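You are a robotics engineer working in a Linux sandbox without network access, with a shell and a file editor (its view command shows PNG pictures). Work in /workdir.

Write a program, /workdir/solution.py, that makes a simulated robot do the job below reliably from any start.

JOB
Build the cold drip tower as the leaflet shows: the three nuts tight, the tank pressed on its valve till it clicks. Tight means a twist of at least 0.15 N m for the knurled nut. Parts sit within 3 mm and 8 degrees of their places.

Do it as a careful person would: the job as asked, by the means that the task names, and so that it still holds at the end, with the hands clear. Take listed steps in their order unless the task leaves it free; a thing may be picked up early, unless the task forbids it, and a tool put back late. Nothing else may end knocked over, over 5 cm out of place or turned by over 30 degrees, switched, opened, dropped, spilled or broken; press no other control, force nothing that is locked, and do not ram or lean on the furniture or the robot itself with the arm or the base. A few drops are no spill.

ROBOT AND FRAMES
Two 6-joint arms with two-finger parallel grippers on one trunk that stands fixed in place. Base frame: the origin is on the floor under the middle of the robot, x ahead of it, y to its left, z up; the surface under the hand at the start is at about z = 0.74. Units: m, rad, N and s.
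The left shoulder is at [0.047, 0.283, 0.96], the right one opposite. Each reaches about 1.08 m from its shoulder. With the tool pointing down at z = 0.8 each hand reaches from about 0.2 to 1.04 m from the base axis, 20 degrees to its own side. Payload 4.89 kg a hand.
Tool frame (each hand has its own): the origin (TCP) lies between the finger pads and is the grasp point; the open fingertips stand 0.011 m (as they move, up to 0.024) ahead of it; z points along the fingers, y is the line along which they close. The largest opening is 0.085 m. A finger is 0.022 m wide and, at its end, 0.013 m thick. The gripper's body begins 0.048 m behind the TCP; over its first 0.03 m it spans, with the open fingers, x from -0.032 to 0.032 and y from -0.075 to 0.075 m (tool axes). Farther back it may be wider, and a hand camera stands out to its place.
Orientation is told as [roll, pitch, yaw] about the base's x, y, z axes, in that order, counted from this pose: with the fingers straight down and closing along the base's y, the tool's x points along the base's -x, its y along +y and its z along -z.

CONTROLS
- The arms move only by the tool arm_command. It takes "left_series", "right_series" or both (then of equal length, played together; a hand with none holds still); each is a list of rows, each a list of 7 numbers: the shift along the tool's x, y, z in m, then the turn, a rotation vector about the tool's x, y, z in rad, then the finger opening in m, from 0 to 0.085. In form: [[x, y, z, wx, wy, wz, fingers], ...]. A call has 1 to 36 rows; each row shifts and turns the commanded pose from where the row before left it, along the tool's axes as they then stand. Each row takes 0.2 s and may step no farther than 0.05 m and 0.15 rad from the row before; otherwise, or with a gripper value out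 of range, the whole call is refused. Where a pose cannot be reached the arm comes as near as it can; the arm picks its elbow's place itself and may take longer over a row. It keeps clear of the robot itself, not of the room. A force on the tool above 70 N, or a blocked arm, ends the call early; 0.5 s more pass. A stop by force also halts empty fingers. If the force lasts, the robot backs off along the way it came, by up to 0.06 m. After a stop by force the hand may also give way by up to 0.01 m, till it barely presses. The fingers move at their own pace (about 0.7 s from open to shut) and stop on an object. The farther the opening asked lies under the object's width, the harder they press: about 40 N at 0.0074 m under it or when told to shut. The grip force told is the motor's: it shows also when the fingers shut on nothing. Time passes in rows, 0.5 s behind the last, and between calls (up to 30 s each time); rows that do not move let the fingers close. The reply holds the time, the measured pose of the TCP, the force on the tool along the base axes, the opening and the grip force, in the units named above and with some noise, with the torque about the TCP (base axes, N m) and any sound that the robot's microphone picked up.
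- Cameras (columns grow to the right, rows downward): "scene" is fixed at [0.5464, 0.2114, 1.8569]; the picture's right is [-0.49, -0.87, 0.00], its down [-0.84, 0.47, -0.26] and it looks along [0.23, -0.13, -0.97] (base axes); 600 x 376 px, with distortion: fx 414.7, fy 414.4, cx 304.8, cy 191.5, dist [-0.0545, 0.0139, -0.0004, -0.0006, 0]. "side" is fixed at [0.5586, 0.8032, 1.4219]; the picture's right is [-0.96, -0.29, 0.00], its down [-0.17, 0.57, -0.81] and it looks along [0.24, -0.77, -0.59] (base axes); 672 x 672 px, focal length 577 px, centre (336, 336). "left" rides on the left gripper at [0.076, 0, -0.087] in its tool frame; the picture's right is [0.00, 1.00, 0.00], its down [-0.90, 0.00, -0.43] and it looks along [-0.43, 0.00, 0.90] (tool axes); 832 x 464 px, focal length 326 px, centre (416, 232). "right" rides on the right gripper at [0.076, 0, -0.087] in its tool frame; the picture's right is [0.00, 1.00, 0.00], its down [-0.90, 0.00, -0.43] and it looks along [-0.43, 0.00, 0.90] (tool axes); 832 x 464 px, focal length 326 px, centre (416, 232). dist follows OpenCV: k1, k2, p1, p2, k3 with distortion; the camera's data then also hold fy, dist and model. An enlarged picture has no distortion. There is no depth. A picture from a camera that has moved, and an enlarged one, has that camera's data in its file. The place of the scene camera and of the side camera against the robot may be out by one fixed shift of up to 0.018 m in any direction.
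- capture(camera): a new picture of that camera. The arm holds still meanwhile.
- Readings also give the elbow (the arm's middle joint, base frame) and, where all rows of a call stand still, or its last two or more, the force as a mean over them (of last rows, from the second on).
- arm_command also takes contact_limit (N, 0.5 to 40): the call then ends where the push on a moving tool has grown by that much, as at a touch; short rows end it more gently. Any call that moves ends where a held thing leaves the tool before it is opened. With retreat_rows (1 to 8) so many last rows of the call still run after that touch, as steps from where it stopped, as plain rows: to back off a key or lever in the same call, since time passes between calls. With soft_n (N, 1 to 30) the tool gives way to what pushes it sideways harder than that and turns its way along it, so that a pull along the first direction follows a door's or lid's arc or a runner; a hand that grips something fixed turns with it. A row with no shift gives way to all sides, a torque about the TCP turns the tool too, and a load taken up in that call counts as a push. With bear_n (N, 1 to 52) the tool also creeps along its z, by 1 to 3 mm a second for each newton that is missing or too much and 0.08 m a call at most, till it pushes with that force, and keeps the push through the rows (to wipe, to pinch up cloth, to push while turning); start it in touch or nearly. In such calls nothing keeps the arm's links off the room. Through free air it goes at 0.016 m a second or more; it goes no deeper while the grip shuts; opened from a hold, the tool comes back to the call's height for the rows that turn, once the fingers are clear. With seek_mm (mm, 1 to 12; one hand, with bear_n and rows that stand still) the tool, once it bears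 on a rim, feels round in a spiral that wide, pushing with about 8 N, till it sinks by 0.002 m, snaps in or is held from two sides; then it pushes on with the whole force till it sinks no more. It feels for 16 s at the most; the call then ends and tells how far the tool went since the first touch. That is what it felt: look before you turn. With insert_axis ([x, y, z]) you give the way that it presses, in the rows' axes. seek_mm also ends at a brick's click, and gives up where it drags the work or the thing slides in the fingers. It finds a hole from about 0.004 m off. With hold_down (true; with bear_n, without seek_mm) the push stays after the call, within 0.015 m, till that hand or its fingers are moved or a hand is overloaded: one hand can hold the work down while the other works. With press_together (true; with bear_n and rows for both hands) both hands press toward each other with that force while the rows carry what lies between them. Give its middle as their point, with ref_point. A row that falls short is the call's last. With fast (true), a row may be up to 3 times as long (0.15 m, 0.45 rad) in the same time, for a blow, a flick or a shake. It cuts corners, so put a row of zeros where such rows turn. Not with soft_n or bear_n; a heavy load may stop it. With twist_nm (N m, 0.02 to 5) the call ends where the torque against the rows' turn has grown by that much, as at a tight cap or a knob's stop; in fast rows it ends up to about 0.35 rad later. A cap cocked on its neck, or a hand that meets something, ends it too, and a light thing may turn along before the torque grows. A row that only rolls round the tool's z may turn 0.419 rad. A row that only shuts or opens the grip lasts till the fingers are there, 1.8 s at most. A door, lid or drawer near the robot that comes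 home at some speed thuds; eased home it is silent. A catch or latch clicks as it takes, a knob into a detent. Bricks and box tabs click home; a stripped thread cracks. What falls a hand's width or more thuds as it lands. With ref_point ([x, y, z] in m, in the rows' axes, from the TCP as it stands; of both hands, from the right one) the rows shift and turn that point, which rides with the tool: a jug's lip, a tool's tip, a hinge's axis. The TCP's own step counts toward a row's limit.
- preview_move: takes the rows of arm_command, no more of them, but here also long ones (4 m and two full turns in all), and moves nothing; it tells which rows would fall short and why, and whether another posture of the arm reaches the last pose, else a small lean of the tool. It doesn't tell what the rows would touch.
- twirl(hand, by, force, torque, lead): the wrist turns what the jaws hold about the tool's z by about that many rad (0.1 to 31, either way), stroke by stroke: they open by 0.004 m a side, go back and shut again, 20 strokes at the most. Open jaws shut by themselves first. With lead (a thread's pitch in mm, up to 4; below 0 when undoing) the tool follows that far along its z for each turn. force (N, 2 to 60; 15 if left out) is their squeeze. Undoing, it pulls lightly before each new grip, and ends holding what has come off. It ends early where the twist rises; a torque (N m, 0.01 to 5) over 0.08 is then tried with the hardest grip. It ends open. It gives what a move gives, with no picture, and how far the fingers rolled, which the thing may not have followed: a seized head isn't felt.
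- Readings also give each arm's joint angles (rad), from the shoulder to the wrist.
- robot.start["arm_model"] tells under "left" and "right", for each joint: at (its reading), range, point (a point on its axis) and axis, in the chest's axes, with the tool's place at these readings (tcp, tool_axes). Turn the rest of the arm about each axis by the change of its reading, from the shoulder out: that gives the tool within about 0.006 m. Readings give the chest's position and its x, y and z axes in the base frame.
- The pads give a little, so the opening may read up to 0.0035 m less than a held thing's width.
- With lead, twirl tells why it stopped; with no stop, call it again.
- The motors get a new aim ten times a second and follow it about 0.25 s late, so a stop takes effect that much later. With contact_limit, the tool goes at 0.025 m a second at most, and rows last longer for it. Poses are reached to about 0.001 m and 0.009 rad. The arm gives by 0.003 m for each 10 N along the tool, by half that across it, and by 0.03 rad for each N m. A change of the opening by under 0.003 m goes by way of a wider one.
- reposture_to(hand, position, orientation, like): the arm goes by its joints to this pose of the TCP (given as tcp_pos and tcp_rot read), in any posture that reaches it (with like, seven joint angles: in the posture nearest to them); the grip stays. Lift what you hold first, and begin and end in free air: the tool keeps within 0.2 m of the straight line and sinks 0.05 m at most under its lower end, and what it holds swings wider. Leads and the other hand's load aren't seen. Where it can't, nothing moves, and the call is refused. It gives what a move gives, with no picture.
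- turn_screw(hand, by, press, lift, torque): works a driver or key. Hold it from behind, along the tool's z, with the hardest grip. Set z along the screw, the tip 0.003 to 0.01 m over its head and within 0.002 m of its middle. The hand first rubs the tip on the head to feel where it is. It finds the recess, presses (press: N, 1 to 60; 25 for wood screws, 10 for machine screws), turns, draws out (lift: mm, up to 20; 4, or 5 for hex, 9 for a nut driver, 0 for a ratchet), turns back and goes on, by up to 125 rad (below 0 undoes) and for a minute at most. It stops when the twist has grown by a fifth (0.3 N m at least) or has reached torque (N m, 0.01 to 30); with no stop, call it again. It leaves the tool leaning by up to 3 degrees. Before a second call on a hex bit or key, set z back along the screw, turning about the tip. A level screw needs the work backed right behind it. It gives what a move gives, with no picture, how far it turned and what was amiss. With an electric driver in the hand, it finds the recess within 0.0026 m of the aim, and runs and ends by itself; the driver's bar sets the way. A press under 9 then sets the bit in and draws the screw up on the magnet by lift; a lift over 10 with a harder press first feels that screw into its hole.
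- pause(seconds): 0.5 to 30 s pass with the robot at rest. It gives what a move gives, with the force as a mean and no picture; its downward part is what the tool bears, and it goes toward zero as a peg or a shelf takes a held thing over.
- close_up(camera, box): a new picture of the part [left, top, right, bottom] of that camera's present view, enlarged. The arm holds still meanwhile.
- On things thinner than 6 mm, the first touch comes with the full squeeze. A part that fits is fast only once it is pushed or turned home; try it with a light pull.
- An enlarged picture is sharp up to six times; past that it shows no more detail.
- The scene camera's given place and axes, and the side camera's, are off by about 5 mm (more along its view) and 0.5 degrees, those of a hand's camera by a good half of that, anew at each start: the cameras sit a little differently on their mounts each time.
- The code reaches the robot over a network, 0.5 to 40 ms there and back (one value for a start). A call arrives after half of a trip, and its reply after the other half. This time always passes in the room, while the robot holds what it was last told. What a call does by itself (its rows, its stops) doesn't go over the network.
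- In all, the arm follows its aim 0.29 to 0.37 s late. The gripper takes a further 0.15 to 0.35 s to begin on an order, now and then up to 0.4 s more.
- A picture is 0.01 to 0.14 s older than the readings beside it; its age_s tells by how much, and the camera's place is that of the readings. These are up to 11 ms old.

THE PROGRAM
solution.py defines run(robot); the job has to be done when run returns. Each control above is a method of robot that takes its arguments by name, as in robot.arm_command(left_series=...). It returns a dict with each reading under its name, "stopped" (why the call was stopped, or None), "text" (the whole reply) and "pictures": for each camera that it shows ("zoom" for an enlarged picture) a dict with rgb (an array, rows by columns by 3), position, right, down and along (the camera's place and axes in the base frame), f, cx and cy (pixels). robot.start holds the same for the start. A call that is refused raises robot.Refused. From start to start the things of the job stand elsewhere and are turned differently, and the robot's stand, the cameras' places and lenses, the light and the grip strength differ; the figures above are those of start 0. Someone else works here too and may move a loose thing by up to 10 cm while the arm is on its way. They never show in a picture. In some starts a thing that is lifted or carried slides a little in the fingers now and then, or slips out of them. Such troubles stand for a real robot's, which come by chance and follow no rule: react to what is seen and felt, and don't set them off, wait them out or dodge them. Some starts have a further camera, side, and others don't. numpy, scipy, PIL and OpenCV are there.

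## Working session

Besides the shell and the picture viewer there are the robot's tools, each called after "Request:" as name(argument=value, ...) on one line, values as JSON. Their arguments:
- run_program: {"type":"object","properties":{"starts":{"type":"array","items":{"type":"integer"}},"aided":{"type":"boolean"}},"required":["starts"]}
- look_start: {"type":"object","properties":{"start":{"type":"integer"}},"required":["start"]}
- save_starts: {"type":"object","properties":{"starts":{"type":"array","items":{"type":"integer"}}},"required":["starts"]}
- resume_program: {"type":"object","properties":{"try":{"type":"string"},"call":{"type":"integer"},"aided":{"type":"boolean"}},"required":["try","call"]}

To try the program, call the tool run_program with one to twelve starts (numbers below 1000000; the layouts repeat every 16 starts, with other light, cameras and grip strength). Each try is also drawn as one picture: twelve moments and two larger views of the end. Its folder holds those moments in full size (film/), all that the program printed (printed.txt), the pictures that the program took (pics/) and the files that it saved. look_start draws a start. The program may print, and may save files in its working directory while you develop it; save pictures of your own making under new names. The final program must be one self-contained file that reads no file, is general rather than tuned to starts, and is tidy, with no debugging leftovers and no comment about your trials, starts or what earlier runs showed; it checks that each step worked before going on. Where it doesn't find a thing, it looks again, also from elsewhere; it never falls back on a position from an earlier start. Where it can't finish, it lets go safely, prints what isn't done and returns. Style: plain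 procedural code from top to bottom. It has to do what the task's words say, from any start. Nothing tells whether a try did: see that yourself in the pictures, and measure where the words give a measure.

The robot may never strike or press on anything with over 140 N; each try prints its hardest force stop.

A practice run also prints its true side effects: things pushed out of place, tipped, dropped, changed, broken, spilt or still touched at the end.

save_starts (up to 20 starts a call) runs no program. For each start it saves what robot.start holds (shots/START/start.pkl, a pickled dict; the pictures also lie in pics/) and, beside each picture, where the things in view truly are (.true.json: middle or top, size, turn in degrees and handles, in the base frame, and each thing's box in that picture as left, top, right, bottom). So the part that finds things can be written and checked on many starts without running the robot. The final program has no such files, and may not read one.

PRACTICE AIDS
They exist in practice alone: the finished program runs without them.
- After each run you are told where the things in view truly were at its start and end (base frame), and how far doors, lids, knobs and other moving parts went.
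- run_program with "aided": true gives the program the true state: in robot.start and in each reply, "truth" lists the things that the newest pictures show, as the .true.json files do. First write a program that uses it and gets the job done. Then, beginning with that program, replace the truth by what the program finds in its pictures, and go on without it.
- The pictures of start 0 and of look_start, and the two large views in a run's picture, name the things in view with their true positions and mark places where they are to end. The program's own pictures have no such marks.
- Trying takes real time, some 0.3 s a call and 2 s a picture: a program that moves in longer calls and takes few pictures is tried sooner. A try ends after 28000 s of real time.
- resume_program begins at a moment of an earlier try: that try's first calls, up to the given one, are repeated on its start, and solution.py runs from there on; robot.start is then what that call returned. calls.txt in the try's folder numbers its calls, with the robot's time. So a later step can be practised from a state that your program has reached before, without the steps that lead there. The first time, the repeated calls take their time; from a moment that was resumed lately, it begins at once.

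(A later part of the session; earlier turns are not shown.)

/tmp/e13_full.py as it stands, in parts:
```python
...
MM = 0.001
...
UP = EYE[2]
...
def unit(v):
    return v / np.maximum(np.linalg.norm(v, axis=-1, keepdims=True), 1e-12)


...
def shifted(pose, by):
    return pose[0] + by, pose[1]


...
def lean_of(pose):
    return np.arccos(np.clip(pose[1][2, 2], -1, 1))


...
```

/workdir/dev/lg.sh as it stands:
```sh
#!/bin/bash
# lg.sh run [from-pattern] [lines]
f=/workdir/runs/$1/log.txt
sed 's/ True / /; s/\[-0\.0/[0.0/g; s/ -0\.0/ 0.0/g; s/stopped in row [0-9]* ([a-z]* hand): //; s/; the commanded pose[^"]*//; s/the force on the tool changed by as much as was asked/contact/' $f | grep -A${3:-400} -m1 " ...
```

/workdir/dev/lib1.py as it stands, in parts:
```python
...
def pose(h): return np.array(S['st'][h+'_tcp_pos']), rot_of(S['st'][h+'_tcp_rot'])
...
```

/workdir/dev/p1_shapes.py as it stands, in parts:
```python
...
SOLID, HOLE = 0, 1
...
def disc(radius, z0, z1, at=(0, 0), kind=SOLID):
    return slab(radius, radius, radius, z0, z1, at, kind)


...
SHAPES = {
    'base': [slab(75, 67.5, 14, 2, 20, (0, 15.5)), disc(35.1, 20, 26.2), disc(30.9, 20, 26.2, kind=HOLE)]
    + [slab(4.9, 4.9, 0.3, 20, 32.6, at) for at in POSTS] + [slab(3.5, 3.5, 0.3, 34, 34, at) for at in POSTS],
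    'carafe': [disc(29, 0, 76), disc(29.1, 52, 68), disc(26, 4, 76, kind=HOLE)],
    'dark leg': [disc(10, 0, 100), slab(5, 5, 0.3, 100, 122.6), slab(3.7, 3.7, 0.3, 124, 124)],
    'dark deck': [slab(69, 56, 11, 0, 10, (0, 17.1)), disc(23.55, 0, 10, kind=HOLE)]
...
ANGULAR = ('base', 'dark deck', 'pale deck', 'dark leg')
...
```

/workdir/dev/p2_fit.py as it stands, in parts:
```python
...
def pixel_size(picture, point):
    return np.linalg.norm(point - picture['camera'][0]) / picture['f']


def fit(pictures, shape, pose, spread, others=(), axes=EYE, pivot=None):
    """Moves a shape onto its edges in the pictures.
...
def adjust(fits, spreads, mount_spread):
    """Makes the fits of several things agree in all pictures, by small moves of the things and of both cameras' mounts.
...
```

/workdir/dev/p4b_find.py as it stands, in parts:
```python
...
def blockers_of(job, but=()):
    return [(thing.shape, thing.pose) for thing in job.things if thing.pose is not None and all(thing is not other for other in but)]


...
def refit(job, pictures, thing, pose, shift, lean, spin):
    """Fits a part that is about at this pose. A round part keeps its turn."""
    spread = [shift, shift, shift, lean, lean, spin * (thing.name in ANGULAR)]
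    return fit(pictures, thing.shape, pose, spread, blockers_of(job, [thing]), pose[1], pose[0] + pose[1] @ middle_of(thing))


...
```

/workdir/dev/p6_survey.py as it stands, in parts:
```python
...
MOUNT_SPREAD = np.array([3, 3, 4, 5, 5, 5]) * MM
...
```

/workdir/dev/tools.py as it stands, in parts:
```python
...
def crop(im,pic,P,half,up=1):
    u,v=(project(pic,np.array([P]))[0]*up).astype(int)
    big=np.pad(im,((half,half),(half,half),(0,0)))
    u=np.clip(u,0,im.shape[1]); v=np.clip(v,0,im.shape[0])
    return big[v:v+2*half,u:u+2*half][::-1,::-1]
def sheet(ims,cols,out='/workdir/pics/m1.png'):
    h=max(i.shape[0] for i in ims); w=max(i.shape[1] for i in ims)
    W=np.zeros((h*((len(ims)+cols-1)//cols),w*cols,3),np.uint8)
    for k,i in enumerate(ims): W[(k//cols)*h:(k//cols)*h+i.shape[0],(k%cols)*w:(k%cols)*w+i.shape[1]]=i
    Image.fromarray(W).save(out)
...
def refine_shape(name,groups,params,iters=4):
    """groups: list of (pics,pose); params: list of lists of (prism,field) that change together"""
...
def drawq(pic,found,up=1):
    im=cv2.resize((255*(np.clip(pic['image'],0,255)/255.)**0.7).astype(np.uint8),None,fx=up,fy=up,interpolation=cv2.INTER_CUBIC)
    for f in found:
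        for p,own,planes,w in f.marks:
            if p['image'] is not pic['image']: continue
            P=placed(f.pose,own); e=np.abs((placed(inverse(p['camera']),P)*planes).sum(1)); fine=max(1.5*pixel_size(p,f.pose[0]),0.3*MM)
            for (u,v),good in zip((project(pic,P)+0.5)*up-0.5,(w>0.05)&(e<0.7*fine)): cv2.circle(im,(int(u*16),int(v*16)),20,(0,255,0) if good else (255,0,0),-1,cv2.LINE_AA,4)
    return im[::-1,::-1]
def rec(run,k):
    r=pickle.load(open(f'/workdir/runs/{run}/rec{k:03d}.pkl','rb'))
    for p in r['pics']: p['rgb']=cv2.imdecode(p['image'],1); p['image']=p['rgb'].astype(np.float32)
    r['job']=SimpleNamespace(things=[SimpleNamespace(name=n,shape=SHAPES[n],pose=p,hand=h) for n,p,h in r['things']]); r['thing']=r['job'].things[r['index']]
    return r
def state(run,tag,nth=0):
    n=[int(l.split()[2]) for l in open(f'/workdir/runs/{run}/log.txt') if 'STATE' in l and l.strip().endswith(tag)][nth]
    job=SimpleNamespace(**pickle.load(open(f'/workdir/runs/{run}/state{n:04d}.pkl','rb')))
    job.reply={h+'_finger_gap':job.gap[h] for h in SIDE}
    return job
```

```bash
cd /workdir; for r in runs/0{19,20,21,22,23,24,25}_*; do n=$(grep -c "=> True" $r/log.txt); echo "## $r ok=$n"; grep -B2 -A2 "left the tool\|look_again\|thud" $r/log.txt | cut -c1-190 | grep -v STATE | head -12; done
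```

```text
## runs/019_start0 ok=0
  at [-0.1  0.7 -0.1]
grip l t 16.6 [0.819, 0.0277, 0.778] err [-0.6 -1.1  1.6] F [-1.9, -2.1, 2.5] T [-0.02, 0.02, 0.22] gap 0.0674 33.0 []
over False l t 20.7 [0.7713, 0.075, 0.7899] err [0. 0. 0.] F [0.2, -0.2, 0.1] T [0.02, 0.0, 0.01] gap 0.0594 0.1 ['stopped in row 8 (left hand): the held thing left the tool; the commanded p
## runs/019_start112 ok=0
## runs/019_start16 ok=0
## runs/019_start32 ok=0
## runs/019_start48 ok=0
  at [0.  0.4 1.1]
grip r t 474.1 [0.6716, -0.2696, 0.7828] err [ 2.6 -1.1 -2.8] F [-0.2, 0.1, 0.0] T [0.01, 0.01, 0.01] gap 0.0138 39.4 []
over True r t 480.5 [0.7675, 0.0712, 0.9904] err [ 0.6 -0.  -2.4] F [0.3, 0.2, -0.7] T [0.02, -0.03, -0.02] gap 0.0138 39.9 ['heard: thud']
watch True l t 484.9 [0.707, 0.2199, 0.998] err [-0.4 -0.2 -0.7] F [0.8, 0.4, 0.4] T [0.03, -0.03, 0.03] gap 0.0848 0.0 ['heard: crash']
   truth tank lid [0.771, 0.073, 0.965] 78.0 15 [0.943, 0.987]
## runs/019_start64 ok=0
## runs/019_start80 ok=0
## runs/019_start96 ok=0
## runs/020_start19 ok=0
## runs/020_start23 ok=0
## runs/020_start25 ok=0
## runs/020_start27 ok=0
## runs/021_start21 ok=1
 106   => True base [759.9 68.4 740.0] y-90.1 l0.2 seat [-0.1 0.4 0.0]
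 106 == MOVE carafe [800.8 -272.0 745.7] y0.1 l0.5 to [759.9 68.4 760.0] y-90.1 l0.0
 148   look_again carafe c60 c92 [800.9 -272.1 745.7] y0.0 l0.7
 148   pick False right tilt 0  gap 0.0854 0.0 d [0.1 -0.0 -0.0]
 184   look_again carafe c60 c93 [801.0 -272.2 745.3] y0.0 l0.7
 184   pick False right tilt 0  gap 0.0851 0.1 d [0.1 -0.1 -0.4]
 220   look_again carafe c61 c92 [801.0 -272.2 745.5] y0.0 l0.7
 220   pick False right tilt 0  gap 0.0853 0.0 d [-0.1 0.0 0.2]
 257   look_again carafe c61 c92 [801.0 -272.1 745.6] y0.0 l0.6
 257   pick False right tilt 0  gap 0.0852 0.1 d [0.1 0.1 0.1]
 294   look_again carafe c60 c93 [801.0 -272.1 745.4] y0.0 l0.7
 294   pick False right tilt 0  gap 0.0852 0.1 d [-0.1 0.1 -0.2]
## runs/021_start22 ok=1
 121   => True base [772.2 92.6 739.8] y-89.7 l0.0 seat [0.2 0.6 -0.2]
 121 == MOVE carafe [762.9 -300.7 745.0] y-0.3 l1.0 to [772.2 92.6 759.8] y-89.7 l0.0
 159   look_again carafe c57 c91 [762.6 -301.0 744.9] y0.0 l0.9
 159   pick False right tilt 15  gap 0.0852 0.0 d [-0.3 -0.4 -0.1]
 195   look_again carafe c60 c92 [762.7 -301.0 744.7] y0.0 l0.9
 195   pick False right tilt 15  gap 0.0852 0.1 d [0.0 0.0 -0.2]
 231   look_again carafe c56 c92 [762.6 -301.0 745.0] y0.0 l0.9
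 231   pick False right tilt 15  gap 0.0854 0.1 d [-0.0 -0.0 0.3]
 268   look_again carafe c57 c92 [762.7 -301.0 744.7] y0.0 l0.8
 268   pick False right tilt 15  gap 0.0851 0.1 d [0.1 0.1 -0.3]
 303   look_again carafe c59 c92 [762.7 -301.0 744.8] y0.0 l0.9
 303   pick False right tilt 15  gap 0.0849 0.1 d [0.0 -0.1 0.1]
## runs/021_start23 ok=1
  93   => True base [736.7 55.9 740.0] y-89.9 l0.2 seat [0.7 -0.1 -0.0]
  93 == MOVE carafe [690.2 -154.4 745.8] y-0.0 l0.7 to [736.6 55.9 760.0] y-89.9 l0.0
 127   look_again carafe c57 c91 [690.2 -154.6 745.4] y-0.0 l0.5
 127   pick False left tilt 0  gap 0.0854 0.1 d [0.1 -0.2 -0.3]
 165   look_again carafe c58 c92 [690.1 -154.6 745.6] y-0.0 l0.5
 165   pick False left tilt 0  gap 0.0853 0.1 d [-0.1 -0.1 0.1]
 203   look_again carafe c58 c92 [690.1 -154.5 745.4] y-0.0 l0.5
 203   pick False left tilt 0  gap 0.0851 0.0 d [0.0 0.2 -0.2]
 242   look_again carafe c59 c92 [690.2 -154.6 745.4] y-0.0 l0.6
 242   pick False left tilt 0  gap 0.0852 0.0 d [0.0 -0.1 0.1]
 280   look_again carafe c61 c92 [690.2 -154.6 745.5] y-0.0 l0.6
 280   pick False left tilt 0  gap 0.0849 0.1 d [0.0 -0.1 0.1]
## runs/021_start27 ok=1
 102   => True base [735.5 55.6 739.7] y-89.9 l0.3 seat [-0.5 -0.4 -0.3]
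 102 == MOVE carafe [785.6 -253.8 746.1] y0.2 l0.7 to [735.5 55.7 759.7] y-89.9 l0.0
 141   look_again carafe c62 c91 [785.6 -253.8 746.2] y0.0 l0.8
 141   pick False right tilt 0  gap 0.0852 0.0 d [0.1 -0.0 0.1]
 177   look_again carafe c63 c91 [785.5 -253.9 746.3] y0.0 l0.7
 177   pick False right tilt 0  gap 0.0852 0.0 d [-0.1 -0.0 0.1]
 214   look_again carafe c64 c91 [785.6 -253.8 746.2] y0.0 l0.7
 214   pick False right tilt 0  gap 0.0852 0.1 d [0.1 0.1 -0.1]
 251   look_again carafe c63 c91 [785.8 -253.8 746.3] y0.0 l0.8
 251   pick False right tilt 0  gap 0.0853 0.0 d [0.2 -0.0 0.1]
 288   look_again carafe c62 c91 [785.6 -253.7 746.3] y0.0 l0.7
 288   pick False right tilt 0  gap 0.085 0.1 d [-0.2 0.2 0.0]
## runs/022_start22 ok=9
 434 == MOVE sieve [816.3 -175.2 745.9] y0.0 l0.8 to [724.0 -340.0 745.0] y0.0 l0.0
 456   pick False right tilt 0 s91 s90 gap 0.0301 0.0 d [-0.8 0.1 -0.5]
 491   look_again sieve s1 s0 s98 [783.8 -266.6 745.7] y0.0 l0.7
 491   pick False right tilt 0  gap 0.0853 0.1 d [-31.7 -91.4 0.3]
 507   pick True right tilt 0 s89 s87 gap 0.0116 21.8 d [-1.1 0.2 -0.9]
## runs/022_start23 ok=15
 799 == MOVE nut [724.1 307.7 743.5] y-0.1 l1.5 to [792.8 56.3 962.8] y89.9 l0.0
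 810   pick True left tilt 0 n88 n92 gap 0.0136 0.0 d [-0.2 0.1 0.5]
 812     ! left ['stopped in row 1 (left hand): the held thing left the tool; the commanded pose is now the measured one']
 812     ! travel failed left [792.8 56.3 1019.1] stopped in row 1 (left hand): the held thing left the tool; the commanded pose is now the measured one
 841   look_again nut n89 [724.3 308.5 744.0] y-0.0 l1.7
 862   pick True left tilt 0 n79 n87 gap 0.0225 44.1 d [-1.7 -0.7 -0.0]
 871   meas46 True H85 p82 p80 moved [-0.4 -0.1 1.0] seat moved [-0.0 -0.7 -0.7] off [-2.5 -0.8 30.5] y0.0 l0.8 TRUE[0.7 0.1 -0.6] y143 l2
--
 960   => False nut [793.1 56.2 981.4] y-15.2 l0.0 seat [-0.2 1.1 18.1]
 960 == MOVE nut [793.1 56.2 981.4] y-15.2 l0.0 to [724.0 308.0 745.0] y-15.2 l0.0
 971     ! left ['heard: thud']
 971   meas59 True H87 moved [3.7 0.1 -1.4] seat moved [0.0 0.0 0.0] off [5.9 -1.6 11.8] y0.0 l15.5 TRUE[-2.9 -0.4 -3.8] y156 l21
## runs/022_start27 ok=13
 481 == MOVE plate [756.9 235.6 741.4] y-0.0 l0.8 to [735.8 55.8 906.2] y30.3 l0.0
 502   pick False left tilt 0 p82 p90 gap 0.0324 0.1 d [0.4 0.2 -2.1]
 536   look_again plate p4 p5 p90 [819.7 166.0 741.5] y0.0 l0.3
 536   pick False left tilt 0  gap 0.0852 0.0 d [62.5 -69.8 2.2]
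 558   pick True left tilt 30 p68 p72 gap 0.0139 27.5 d [-0.7 -0.5 -2.0]
--
 930 == MOVE nut [792.0 57.4 984.0] y-14.0 l0.4 to [796.0 -208.0 745.0] y-14.0 l0.0
 930   => False nut [792.0 57.4 984.0] y-14.0 l0.4 seat [-4.0 265.4 239.0]
 934     ! left ['heard: thud, thud, thud, thud']
 934 END cpu 94
## runs/023_start27 ok=0
## runs/024_start27 ok=0
## runs/025_start128 ok=8
## runs/025_start35 ok=0
## runs/025_start36 ok=7
## runs/025_start38 ok=7
## runs/025_start42 ok=15
 507   meas25 True H88 d81 c81 moved [-0.1 -0.0 0.7] seat moved [0.6 -0.2 -0.2] off [-1.4 -0.9 77.4] y0.0 l0.3 TRUE[-0.1 -0.1 -1.2] y64 l1
 513   meas26 True H88 d81 c77 moved [-0.3 -0.1 -0.2] seat moved [-0.3 -0.1 0.5] off [-0.5 0.0 64.2] y0.0 l0.4 TRUE[0.3 0.0 -1.4] y64 l1
 527     ! right ['stopped in row 7 (right hand): the held thing left the tool; the commanded pose is now the measured one']
 527   lower [0.4 0.8 14.7] from [-0.1 -0.3 63.9] F [0.8, 0.8, 0.4] stop
 530   meas27 True s94 d78 c75 moved [-1.2 -0.4 -0.1] seat moved [-0.9 -0.2 -0.3] off [-0.3 -0.2 0.2] y0.0 l0.2 TRUE[-0.0 0.5 -0.2] y61 l0
--
 825   hover True n76 n82 d [-0.2 -0.0 -0.6] l1.8 
 837   pick True left tilt 30  gap 0.0223 30.7
 845     ! left ['stopped in row 10 (left hand): the held thing left the tool; the commanded pose is now the measured one']
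 845     ! travel failed left [774.0 -24.3 1023.6] stopped in row 10 (left hand): the held thing left the tool; the commanded pose is now the measured one
 952 END cpu 132
## runs/025_start45 ok=19
```

```bash
cd /workdir; cat dev/t6.py | head -60; cat dev/t15.py; head -c 1500 runs/025_start42/printed.txt
```

```text
exec(open('/workdir/solution.py').read())
import json,glob
st=pickle.load(open('/workdir/shots/0/start.pkl','rb'))
class Fake:
    Refused=ValueError
    def __init__(s): s.start=dict(st,truth=json.load(open('/workdir/shots/0/pics/000_side.true.json'))['things']); s.now=dict(s.start); s.t=0
    def arm_command(s,left_series=None,right_series=None,**k):
        for h,rows in (('left',left_series),('right',right_series)):
            if rows is None: continue
            assert 1<=len(rows)<=36
            p=np.array(s.now[h+'_tcp_pos']); R=Rotation.from_euler('xyz',s.now[h+'_tcp_rot']).as_matrix()@FINGERS_DOWN
            for r in rows:
                assert np.linalg.norm(r[:3])<=0.05 and np.linalg.norm(r[3:6])<=0.15,r
                p=p+R@r[:3]; R=R@turn(r[3:6])
            s.now=dict(s.now,text='',stopped=None); s.now[h+'_tcp_pos']=np.round(p,5).tolist(); s.now[h+'_tcp_rot']=Rotation.from_matrix(R@FINGERS_DOWN).as_euler('xyz').tolist(); s.now[h+'_finger_gap']=rows[-1][6]
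            s.now['time_s']+=0.2*len(rows)+0.5
        return s.now
    def capture(s,camera): return dict(s.now,truth=[],pictures=st['pictures'])
    def close_up(s,camera,box): return dict(s.now,truth=[],pictures={'zoom':st['pictures'][camera]})
    def twirl(s,**k): return s.now
for v in (0,64):
    os.makedirs('/tmp/f_start%d'%v,exist_ok=True); os.chdir('/tmp/f_start%d'%v); open('log.txt','w')
    _t=tell
    def tell(job,name,cams=(),near=None): return upright(0.772,0.075,0.74,-np.pi/2) if name=='base' and near is not None and abs(near[0]-0.772)<0.001 else None
    run(Fake())
exec(open('/workdir/dev/t14.py').read().split("if __name__=='__main__':\n  S=")[0])
COUNT={'nut':3,'dark leg':3,'pale leg':3}
def mkjob(pics):
    job=SimpleNamespace(things=[SimpleNamespace(name=n,shape=SHAPES[n],pose=None,hand=None) for n in COLOURS for k in range(COUNT.get(n,1))])
    job.white={h:table_colour([p for p in pics if p['hand']==h]).astype(np.float32) for h in SIDE}
    return job
if __name__=='__main__':
  out={}
  for s in map(int,sys.argv[1:]):
    pics=old_survey(s); job=mkjob(pics); T=truths(s); row=[]; t0=time.process_time()
    for t in job.things:
        f=find(job,pics,t)
        if f is None: row.append(t.name+' NONE'); continue
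        t.pose=f.pose; c=[p for n,p in T if n==t.name]
        e=min([np.linalg.norm(p[0]-f.pose[0]) for p in c]+[1])*1000
        row.append('%s %.0f%s'%(''.join(w[0] for w in t.name.split()) if ' ' in t.name else t.name[:4],f.quality*100,'' if e<3.5 else ('(%.0f)'%e if e<20 else '?')))
    print(s,'%.0fs'%(time.process_time()-t0),*row); out[s]=[(t.name,t.pose) for t in job.things]
    pickle.dump(out[s],open(f'/tmp/found{s}.pkl','wb'))
The base is in place.
The carafe is in place.
The dark leg is in place.
The dark leg is in place.
The dark leg is in place.
The dark deck is in place.
The cup is in place.
The sieve is in place.
The plate is in place.
The pale leg is in place.
The pale leg is in place.
The pale leg is in place.
The pale deck is in place.
Stopped: the nut is nowhere to be seen. Not in place: tank, lid, valve, nut, nut, nut
```

```bash
cd /workdir; dev/lg.sh 025_start42 "MOVE nut" 40 220; grep -n " 8[34][0-9]\.[0-9]" runs/025_start42/calls.txt | cut -c1-260 | head -20; head -5 runs/025_start42/calls.txt | cut -c1-200
```

```text
 785 == MOVE nut [848.5 24.9 740.0] y0.0 l2.8 to [780.6 -28.1 972.3] y90.6 l0.0
 789     ! travel failed left [848.6 27.4 816.9] None
 796   hover False  d [0.0 0.0 0.0] l2.8 
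 796     ! travel failed left [848.6 27.4 816.9] None
 796   hover False  d [0.0 0.0 0.0] l2.8 
 796     ! travel failed left [848.6 27.4 816.9] None
 796   hover False  d [0.0 0.0 0.0] l2.8 
 796     ! travel failed left [848.6 27.4 816.9] None
 796   hover False  d [0.0 0.0 0.0] l2.8 
 796     ! travel failed left [848.6 27.4 816.9] None
 796   hover False  d [0.0 0.0 0.0] l2.8 
 825   hover n76 n82 d [-0.2 0.0 -0.6] l1.8 
 837   pick left tilt 30  gap 0.0223 30.7
 845     ! left ['the held thing left the tool
 845     ! travel failed left [774.0 -24.3 1023.6] the held thing left the tool
 952 END cpu 132
462:462 831.0 s arm_command
463:463 832.5 s arm_command
464:464 834.1 s arm_command
465:465 836.8 s arm_command
466:466 844.8 s arm_command
467:467 848.8 s arm_command
468:468 848.8 s capture
1 2.0 s arm_command
2 3.9 s arm_command
3 3.9 s capture
4 7.7 s arm_command
5 7.7 s capture
```

```bash
cd /workdir; dev/lg.sh 025_start35 SURVEY 20 220; cat runs/025_start35/printed.txt | tail -5; ls runs/025_start35/pics | wc -l;  ls runs/025_start42/pics | tail -30 | tr '\n' ' '
```

```text
  31 SURVEY b87 d90 p90 d95 d93 d93 p95 p96 p95 c90 c91 t87 l96 v88 n80 n78 n81 p87 s94 cpu 35 [-0.7 2.2 -4.0 0.6 -0.7 0.5] [-0.2 1.5 -2.8 -1.5 -5.2 0.5]
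  31 SITE [724.0 -52.0 740.0] y-90.0 l0.0 ['valve'] cpu 41
  31   STATE 17 valve
  31 == MOVE valve [681.4 -5.2 740.4] y0.1 l0.6 to [712.0 488.0 745.0] y0.1 l0.0
 176 END cpu 56
Stopped: the valve is nowhere to be seen. Not in place: base, dark deck, pale deck, dark leg, dark leg, dark leg, pale leg, pale leg, pale leg, cup, carafe, tank, lid, valve, nut, nut, nut, plate, sieve
74
536_left.json 536_left.png 538_left.json 538_left.png 540_left.json 540_left.png 543_right.json 543_right.png 545_right.json 545_right.png 547_right.json 547_right.png 549_right.json 549_right.png 552_left.json 552_left.png 555_left.json 555_left.png 557_left.json 557_left.png 559_left.json 559_left.png 562_right.json 562_right.png 564_right.json 564_right.png 566_right.json 566_right.png 568_right.json 568_right.png 
```

```bash
cd /workdir; cat > /tmp/a.py <<'E'
exec(open('/workdir/dev/tools.py').read())
for n in ('467_left','466_left'):
    for f in glob.glob(f'/workdir/runs/025_start42/pics/{n}*'): print(f)
print(sorted(os.listdir('/workdir/runs/025_start42/film')))
print([f for f in sorted(os.listdir('/workdir/runs/025_start42/pics')) if f.endswith('png') and 455<int(f[:3])<490])
print([f for f in sorted(os.listdir('/workdir/runs/025_start35/pics')) if f.endswith('png')])
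job=state('025_start42','nut',0)
nut=[t for t in job.things if t.name=='nut' and abs(t.pose[0][0]-0.8485)<0.002][0]
for t in job.things: print(t.name,(t.pose[0]*1000).round())
E
python3 /tmp/a.py
```

```text
['00_0s.png', '01_27s.png', '02_96s.png', '03_126s.png', '04_169s.png', '05_236s.png', '06_299s.png', '07_416s.png', '08_513s.png', '09_637s.png', '10_873s.png', '11_952s.png']
['459_zoom.png', '460_zoom.png', '469_zoom.png', '470_zoom.png', '474_zoom.png', '484_zoom.png', '485_zoom.png']
['000_left.png', '000_right.png', '000_scene.png', '000_side.png', '003_left.png', '006_left.png', '008_left.png', '011_left.png', '015_right.png', '017_right.png', '020_right.png', '022_right.png', '026_zoom.png', '029_left.png', '031_left.png', '034_left.png', '036_left.png', '040_right.png', '043_right.png', '045_right.png', '048_right.png', '052_left.png', '054_left.png', '057_left.png', '059_left.png', '063_right.png', '065_right.png', '068_right.png', '070_right.png', '074_left.png', '076_left.png', '079_left.png', '081_left.png', '085_right.png', '087_right.png', '089_right.png', '092_right.png']
base [724. -29. 738.]
dark deck [724. -28. 860.]
pale deck [723. -28. 955.]
dark leg [780. -29. 759.]
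dark leg [705. -81. 760.]
dark leg [704.  24. 759.]
pale leg [705. -80. 869.]
pale leg [781. -28. 870.]
pale leg [704.  24. 869.]
cup [724. -28. 844.]
carafe [724. -28. 759.]
tank [816. 116. 741.]
lid [ 668. -342.  743.]
valve [ 892. -444.  740.]
nut [848.  25. 740.]
nut [943. 130. 740.]
nut [786. 199. 745.]
plate [723. -28. 904.]
sieve [724. -28. 848.]
```

View /workdir/runs/025_start42/film.png

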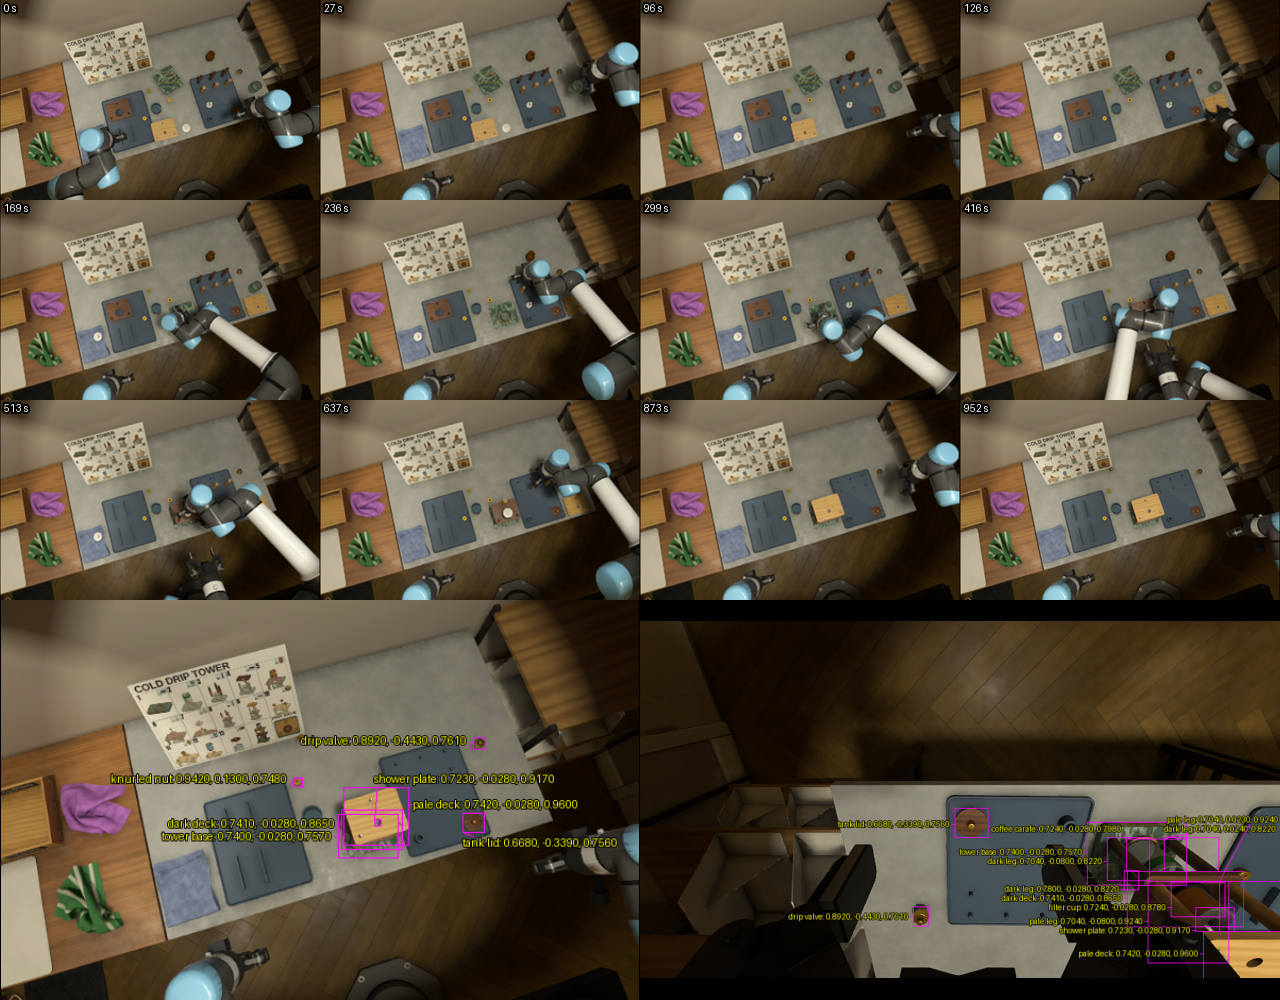

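```bash
cd /workdir; cat > /tmp/a.py <<'E'
exec(open('/workdir/dev/tools.py').read())
import time
ims=[]
for run,ks in (('025_start45',(39,40,45,46,48,52,56,60,61,66,67)),):
  for k in ks:
    r=rec(run,k); job=r['job']; t=r['thing']; pics=r['pics']; centre,axes=pics[0]['tool']
    row=[]
    for dx in (-3,-1.5,0,1.5,3):
        pose=shifted(t.pose,unit(axes[:,0]*[1,1,0])*dx*MM)
        f=fit(pics,t.shape,pose,[1*MM,0.7*MM,1.5*MM,0.02,0.08,0.03],blockers_of(job,[t]),axes,centre)
        row.append('%.0f%s l%.0f'%(f.quality*100,np.round((f.pose[0]-t.pose[0])*1000,1).tolist(),np.degrees(lean_of(f.pose))))
    print(k,*row)
    if k in (46,48,61):
        f=fit(pics,t.shape,t.pose,[0.1*MM]*3+[0.001]*3,blockers_of(job,[t]),axes,centre)
        for p in pics:
            im=drawq(p,[f],2)[::-1,::-1]; h=int(0.022/pixel_size(p,t.pose[0])*2); c=crop(im,p,t.pose[0]+0.008*UP,h,2); ims.append(cv2.resize(c,(420,420),interpolation=cv2.INTER_CUBIC))
sheet(ims[::2]+ims[1::2],3)
E
python3 /tmp/a.py
```

```text
39 92[0.3, 0.0, -0.2] l1 93[0.2, 0.1, -0.1] l1 95[0.2, 0.1, -0.1] l1 92[0.2, 0.1, -0.1] l1 85[-0.2, 0.3, 0.1] l2
40 88[0.8, -0.2, -0.4] l1 91[0.3, -0.1, -0.2] l1 84[0.3, -0.1, -0.1] l2 86[0.3, -0.1, -0.0] l2 84[0.2, -0.0, 0.0] l2
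45 85[-0.2, 0.0, 0.0] l1 85[-0.2, 0.0, 0.0] l1 85[-0.2, 0.0, 0.1] l1 80[-0.3, 0.1, 0.1] l1 82[-0.7, 0.3, 0.3] l1
46 84[1.9, -0.7, -1.1] l1 83[1.9, -0.7, -1.1] l1 74[-0.4, 0.0, 0.0] l1 74[-0.6, 0.2, 0.2] l0 75[-0.7, 0.1, 0.2] l0
48 81[1.9, -0.7, -1.1] l1 84[1.6, -0.6, -1.0] l1 70[-0.4, 0.1, 0.1] l1 72[-0.5, 0.1, 0.2] l1 72[-0.6, 0.1, 0.2] l1
52 72[0.5, -0.2, -0.3] l1 76[0.4, -0.2, -0.2] l0 74[0.4, -0.2, -0.2] l0 73[-0.5, 0.2, 0.2] l0 74[-0.7, 0.2, 0.2] l0
56 77[-0.1, 0.0, -0.1] l1 78[-0.1, 0.0, -0.1] l1 77[-0.5, 0.2, 0.2] l1 79[-0.8, 0.3, 0.3] l0 76[-0.9, 0.3, 0.3] l0
60 86[0.8, 0.3, -0.3] l1 86[0.5, 0.1, -0.2] l1 85[-0.4, -0.1, 0.2] l1 87[0.1, 0.0, -0.0] l1 85[-0.7, -0.2, 0.3] l1
61 90[0.1, 0.1, -0.2] l1 90[-0.1, -0.1, 0.1] l0 87[-0.3, -0.0, 0.2] l0 85[-0.4, -0.0, 0.3] l1 83[-0.6, -0.1, 0.4] l1
66 87[0.8, -0.2, -0.3] l4 86[0.3, -0.1, -0.2] l4 83[0.3, -0.1, -0.2] l4 85[0.2, -0.1, -0.1] l4 84[-0.7, -0.3, 0.0] l4
67 84[0.8, -0.1, -0.3] l0 84[0.7, -0.1, -0.3] l0 83[0.0, -0.1, -0.2] l0 83[-0.0, -0.1, -0.2] l0 83[-0.8, -0.0, 0.0] l0
```

View /workdir/pics/m1.png

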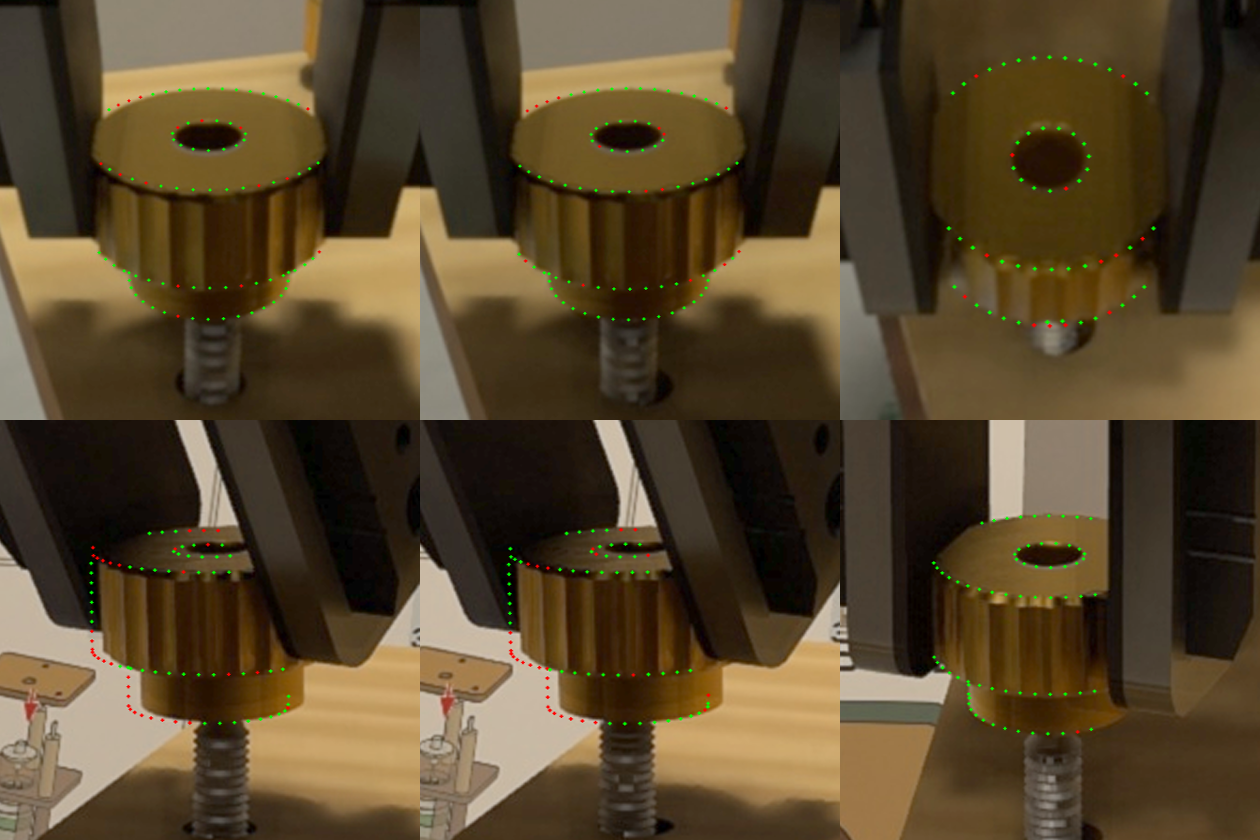

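```bash
cd /workdir; cat > /tmp/a.py <<'E'
exec(open('/workdir/dev/tools.py').read())
import time
def each(job,pics,t,f,sp):
    fs=[fit([p],t.shape,f.pose,[sp*MM]*3+[0]*3,blockers_of(job,[t])) for p in pics]
    return SimpleNamespace(pose=f.pose,quality=np.mean([g.quality for g in fs]),marks=[m for g in fs for m in g.marks],q=[int(g.quality*100) for g in fs])
for run,ks in (('025_start45',(39,40,41,45,46,47,48,50,52,54,56,60,61,62,66,67,72,73,75,76,77,2,3,4,5,6,7,20,21,22,23,24,25,26,27)),):
  for k in ks:
    r=rec(run,k); job=r['job']; t=r['thing']; pics=r['pics']; centre,axes=pics[0]['tool']
    if len(pics)<2: continue
    sup=[o for o in job.things if o is not t and o.pose is not None and np.linalg.norm(o.pose[0]-t.pose[0])<0.13 and o.pose[0][2]<t.pose[0][2]+0.02]
    anchors=sorted([o for o in sup if o.name in ANGULAR[:3]],key=lambda o:o.pose[0][2])[-1:]
    near=sorted([o for o in sup if o.name not in ANGULAR[:3] and np.linalg.norm((o.pose[0]-t.pose[0])[:2])<0.01],key=lambda o:o.pose[0][2])[-1:]
    ref=(near or anchors)[0]
    row=[]
    for mode in (0,1,2):
        f=fit(pics,t.shape,t.pose,[2.5*MM,0.7*MM,3*MM,0.02,0.08,0.03],blockers_of(job,[t]),axes,centre)
        q=int(f.quality*100)
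        if mode: f=each(job,pics,t,f,1.2); q=f.q
        fs=[f]
        for o in anchors+near:
            g=refit(job,pics,o,o.pose,0.7*MM,0.003,0.02)
            fs.append(each(job,pics,o,g,0.7) if mode==2 else g)
        adjust(fs,[[MM,MM,MM,0.02,0.02,0.02]]+[[MM,MM,MM,0.003,0.003,0.02]]*(len(fs)-1),MOUNT_SPREAD/8)
        row.append('%s %s l%.1f |'%(q,np.round((f.pose[0]-fs[-1].pose[0])*1000,1).tolist(),np.degrees(lean_of(f.pose))))
    print(k,t.name,*row)
E
python3 /tmp/a.py
```

```text
39 nut 94 [-4.7, 0.0, 121.6] l0.9 | [97, 87] [-4.7, 0.0, 121.6] l0.9 | [97, 87] [-4.7, 0.0, 121.6] l0.9 |
40 nut 84 [-0.0, 0.0, 109.4] l1.8 | [89, 82] [0.1, 0.0, 109.3] l1.7 | [89, 82] [-0.2, 0.0, 109.4] l1.7 |
41 nut 86 [-1.1, 0.4, 101.0] l0.7 | [93, 81] [-1.1, 0.4, 101.0] l0.7 | [93, 81] [-1.3, 0.5, 101.1] l0.8 |
45 nut 81 [-3.6, -1.2, 119.0] l1.0 | [90, 82] [-3.5, -1.3, 119.0] l0.9 | [90, 82] [-2.9, -1.3, 118.0] l0.8 |
46 nut 74 [-1.8, -0.6, 110.9] l0.7 | [83, 86] [-0.4, -1.3, 110.6] l0.5 | [83, 86] [0.7, -1.2, 111.3] l0.4 |
47 nut 77 [-0.9, -3.1, 112.8] l0.5 | [89, 87] [0.2, -3.7, 112.5] l0.5 | [89, 87] [0.7, -3.6, 111.5] l0.4 |
48 nut 73 [-0.2, -0.6, 108.0] l0.8 | [89, 90] [1.2, -1.2, 107.8] l0.9 | [89, 90] [1.6, -1.2, 107.7] l0.9 |
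50 nut 76 [0.3, -0.4, 108.9] l0.7 | [83, 89] [0.9, -0.7, 108.8] l0.5 | [83, 89] [1.2, -0.6, 108.8] l0.5 |
52 nut 72 [1.2, -1.5, 108.7] l0.4 | [90, 88] [1.7, -1.8, 108.8] l0.4 | [90, 88] [2.1, -1.7, 107.8] l0.3 |
54 nut 78 [-2.0, -1.0, 108.3] l0.2 | [95, 96] [-0.4, -1.7, 108.1] l0.2 | [95, 96] [0.1, -1.7, 108.0] l0.2 |
56 nut 75 [-0.6, 0.8, 109.9] l0.5 | [87, 85] [0.2, 0.4, 109.7] l0.4 | [87, 85] [0.6, 0.4, 108.6] l0.4 |
60 nut 88 [-4.5, -0.2, 122.0] l1.0 | [89, 100] [-4.0, -0.1, 121.8] l0.9 | [89, 100] [-3.8, -0.1, 121.7] l0.9 |
61 nut 84 [-0.4, 0.4, 109.9] l0.4 | [88, 97] [-0.4, 0.4, 109.9] l0.6 | [88, 97] [-0.2, 0.4, 109.8] l0.6 |
62 nut 82 [-1.0, -0.0, 101.6] l1.4 | [83, 87] [-0.8, 0.1, 101.5] l1.5 | [83, 87] [-0.7, 0.1, 101.7] l1.6 |
66 nut 84 [0.0, -1.6, 124.1] l4.1 | [82, 96] [0.8, -1.7, 123.9] l3.9 | [82, 96] [0.7, -1.7, 123.9] l3.9 |
67 nut 84 [0.7, -0.4, 108.9] l0.1 | [82, 95] [1.2, -0.3, 108.8] l0.2 | [82, 95] [1.2, -0.3, 108.8] l0.1 |
72 valve 88 [-1.1, 1.8, 76.5] l0.9 | [89, 87] [-1.1, 1.8, 76.5] l0.9 | [89, 87] [1.0, 1.2, 75.4] l0.9 |
73 valve 87 [-2.3, -0.9, 63.7] l0.8 | [89, 82] [-2.6, -0.9, 64.1] l1.1 | [89, 82] [-2.7, -0.9, 64.1] l1.1 |
75 tank 84 [0.6, -0.8, 58.9] l1.0 | [95, 75] [0.6, -0.7, 58.9] l1.0 | [95, 75] [0.5, -0.6, 58.9] l1.0 |
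76 tank 81 [1.3, -0.8, 43.9] l0.5 | [94, 76] [1.3, -0.9, 43.8] l0.5 | [94, 76] [1.3, -0.8, 43.7] l0.5 |
77 tank 83 [0.4, 1.2, 34.0] l0.3 | [93, 77] [0.4, 1.1, 35.1] l0.3 | [93, 77] [0.4, 0.4, 35.0] l0.3 |
3 carafe 84 [-1.1, -0.2, 44.9] l0.1 | [88, 80] [-1.1, -0.2, 44.8] l0.1 | [88, 80] [-1.1, -0.2, 44.8] l0.1 |
4 carafe 76 [0.1, 0.5, 29.5] l0.2 | [92, 63] [0.1, 0.5, 29.5] l0.2 | [92, 63] [0.1, 0.5, 29.4] l0.2 |
5 carafe 81 [-0.9, 0.4, 20.4] l0.3 | [87, 82] [-0.8, 0.4, 20.4] l0.3 | [87, 82] [-0.8, 0.4, 20.4] l0.3 |
6 dark leg 88 [58.1, 1.7, 49.5] l0.4 | [98, 79] [58.1, 1.7, 49.5] l0.4 | [98, 79] [58.1, 1.7, 49.5] l0.4 |
7 dark leg 88 [56.1, -0.2, 37.4] l0.2 | [97, 86] [56.1, -0.3, 37.6] l0.2 | [97, 86] [56.2, -0.3, 37.6] l0.2 |
20 cup 87 [-0.6, 0.4, 86.6] l0.2 | [94, 78] [-0.7, 0.3, 86.6] l0.2 | [94, 78] [-0.5, 0.5, 86.5] l0.2 |
21 sieve 81 [2.2, -2.1, 83.9] l0.4 | [94, 84] [2.3, -2.1, 84.0] l0.5 | [94, 84] [2.3, -2.0, 84.0] l0.5 |
22 sieve 85 [-0.2, 0.0, 68.6] l0.4 | [86, 86] [-0.1, 0.0, 68.6] l0.5 | [86, 86] [-0.1, 0.0, 68.6] l0.5 |
23 sieve 96 [0.5, 0.5, 3.4] l0.1 | [98, 86] [0.5, 0.5, 3.3] l0.1 | [98, 86] [0.4, 0.4, 3.3] l0.1 |
24 plate 78 [-2.5, -5.9, 77.6] l1.0 | [78, 82] [-2.5, -5.9, 77.5] l1.0 | [78, 82] [-2.6, -5.8, 77.5] l1.0 |
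25 plate 77 [-1.4, -0.4, 64.2] l0.2 | [76, 79] [-1.5, -0.4, 64.3] l0.2 | [76, 79] [-1.5, -0.4, 64.3] l0.2 |
26 plate 67 [-1.3, -0.8, 56.2] l0.2 | [81, 63] [-1.3, -1.0, 56.1] l0.1 | [81, 63] [-1.3, -1.0, 56.1] l0.1 |
27 pale leg 93 [55.4, -5.5, 32.9] l0.2 | [98, 84] [55.2, -5.6, 32.7] l0.2 | [98, 84] [55.2, -5.5, 32.7] l0.2 |
```

```bash
cd /workdir; cat > /tmp/a.py <<'E'
exec(open('/workdir/dev/tools.py').read())
ims=[]
for k in (76,77):
    r=rec('025_start45',k); job=r['job']; t=r['thing']; pics=r['pics']
    v=[o for o in job.things if o.name=='valve'][0]
    f=refit(job,pics,t,t.pose,0.3*MM,0.003,0); g=refit(job,pics,v,v.pose,0.3*MM,0.003,0)
    p=pics[1]; im=drawq(p,[f,g],3)[::-1,::-1]; h=int(0.06/pixel_size(p,t.pose[0])*3); c=crop(im,p,t.pose[0]+0.028*UP,h,3); ims.append(cv2.resize(c,(700,700),interpolation=cv2.INTER_AREA))
sheet(ims,2)
E
python3 /tmp/a.py
```

```text
(no output)
```

View /workdir/pics/m1.png

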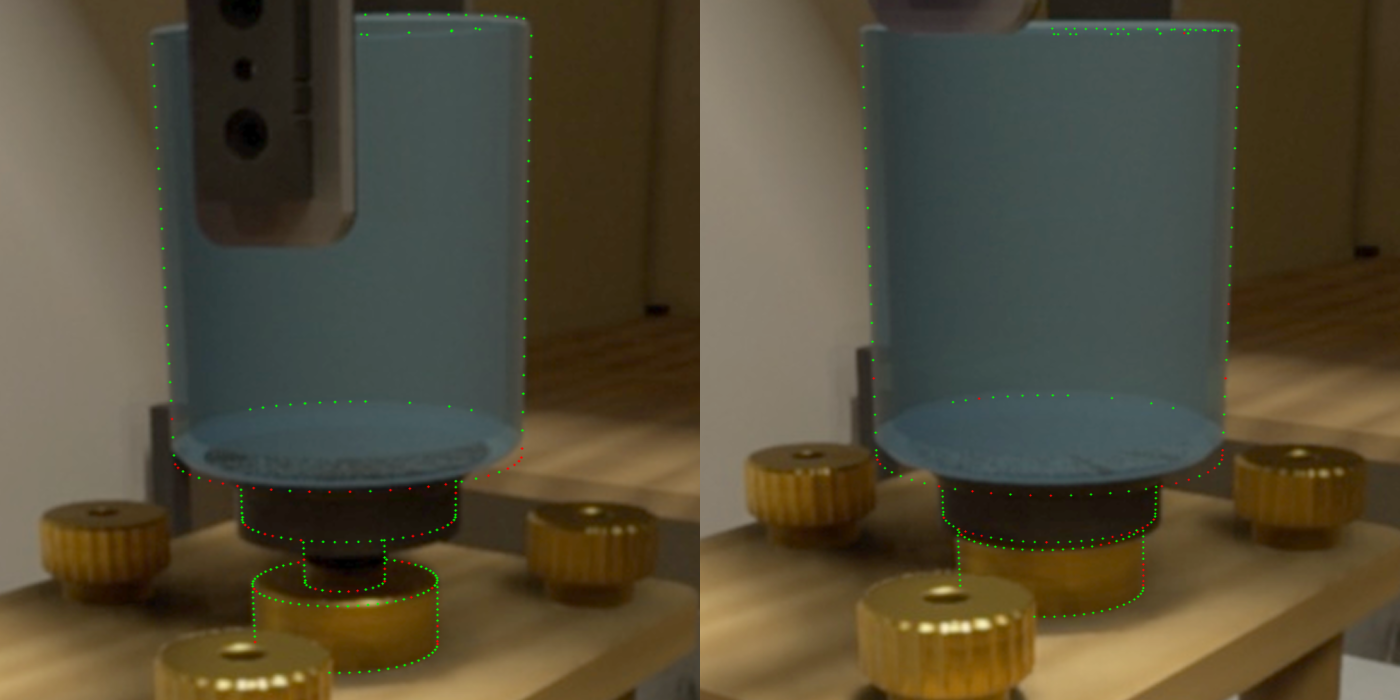

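```bash
cd /workdir; cat > /tmp/a.py <<'E'
exec(open('/workdir/dev/tools.py').read())
SHAPES['tank']=[disc(18.8,0,14),disc(29,14,79),disc(26.5,17,79,kind=HOLE)]
G=[];R=[]
for k in (75,76,77):
    r=rec('025_start45',k); job=r['job']; t=r['thing']; pics=r['pics']; t.shape=SHAPES['tank']
    f=refit(job,pics,t,shifted(t.pose,-0.002*UP),0.7*MM,0.01,0); print(f.quality,f.pose[0]-t.pose[0]); G.append((pics,f.pose)); R.append(r)
shape,poses=refine_shape('tank',G,[[(0,'r')],[(1,'r')],[(2,'r')],[(0,'z1'),(1,'z0')],[(1,'z1'),(2,'z1')],[(2,'z0')]],5)
ims=[]
for r,pose in list(zip(R,poses))[1:]:
    job=r['job']; t=r['thing']; pics=r['pics']; t.shape=[tuple(p) for p in shape]
    v=[o for o in job.things if o.name=='valve'][0]
    f=refit(job,pics,t,pose,0.3*MM,0.003,0); g=refit(job,pics,v,v.pose,0.3*MM,0.003,0); print(f.quality,g.quality,f.pose[0]-g.pose[0])
    p=pics[1]; im=drawq(p,[f,g],3)[::-1,::-1]; h=int(0.06/pixel_size(p,t.pose[0])*3); c=crop(im,p,t.pose[0]+0.028*UP,h,3); ims.append(cv2.resize(c,(600,600),interpolation=cv2.INTER_AREA))
sheet(ims,2)
E
python3 /tmp/a.py
```

```text
0.8922558922558923 [-1.52192340e-05 -3.70398731e-04 -2.55726299e-03]
0.8762214983713354 [ 0.00028643 -0.00032527 -0.00235791]
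0.8164893617021277 [ 0.00033323 -0.00034373 -0.00211737]
tank pose [ 0.6877 -0.0182  1.0006]
    0 [ 0.   0.  19.  19.  19.   0.  14.1]
    0 [ 0.    0.   29.03 29.03 29.03 14.1  78.49]
    1 [ 0.    0.   26.07 26.07 26.07 17.19 78.49]
0.9496644295302014 0.8389830508474576 [ 0.00060338 -0.00059807  0.04103818]
0.9344262295081968 0.847457627118644 [0.00072281 0.00066201 0.03221304]
```

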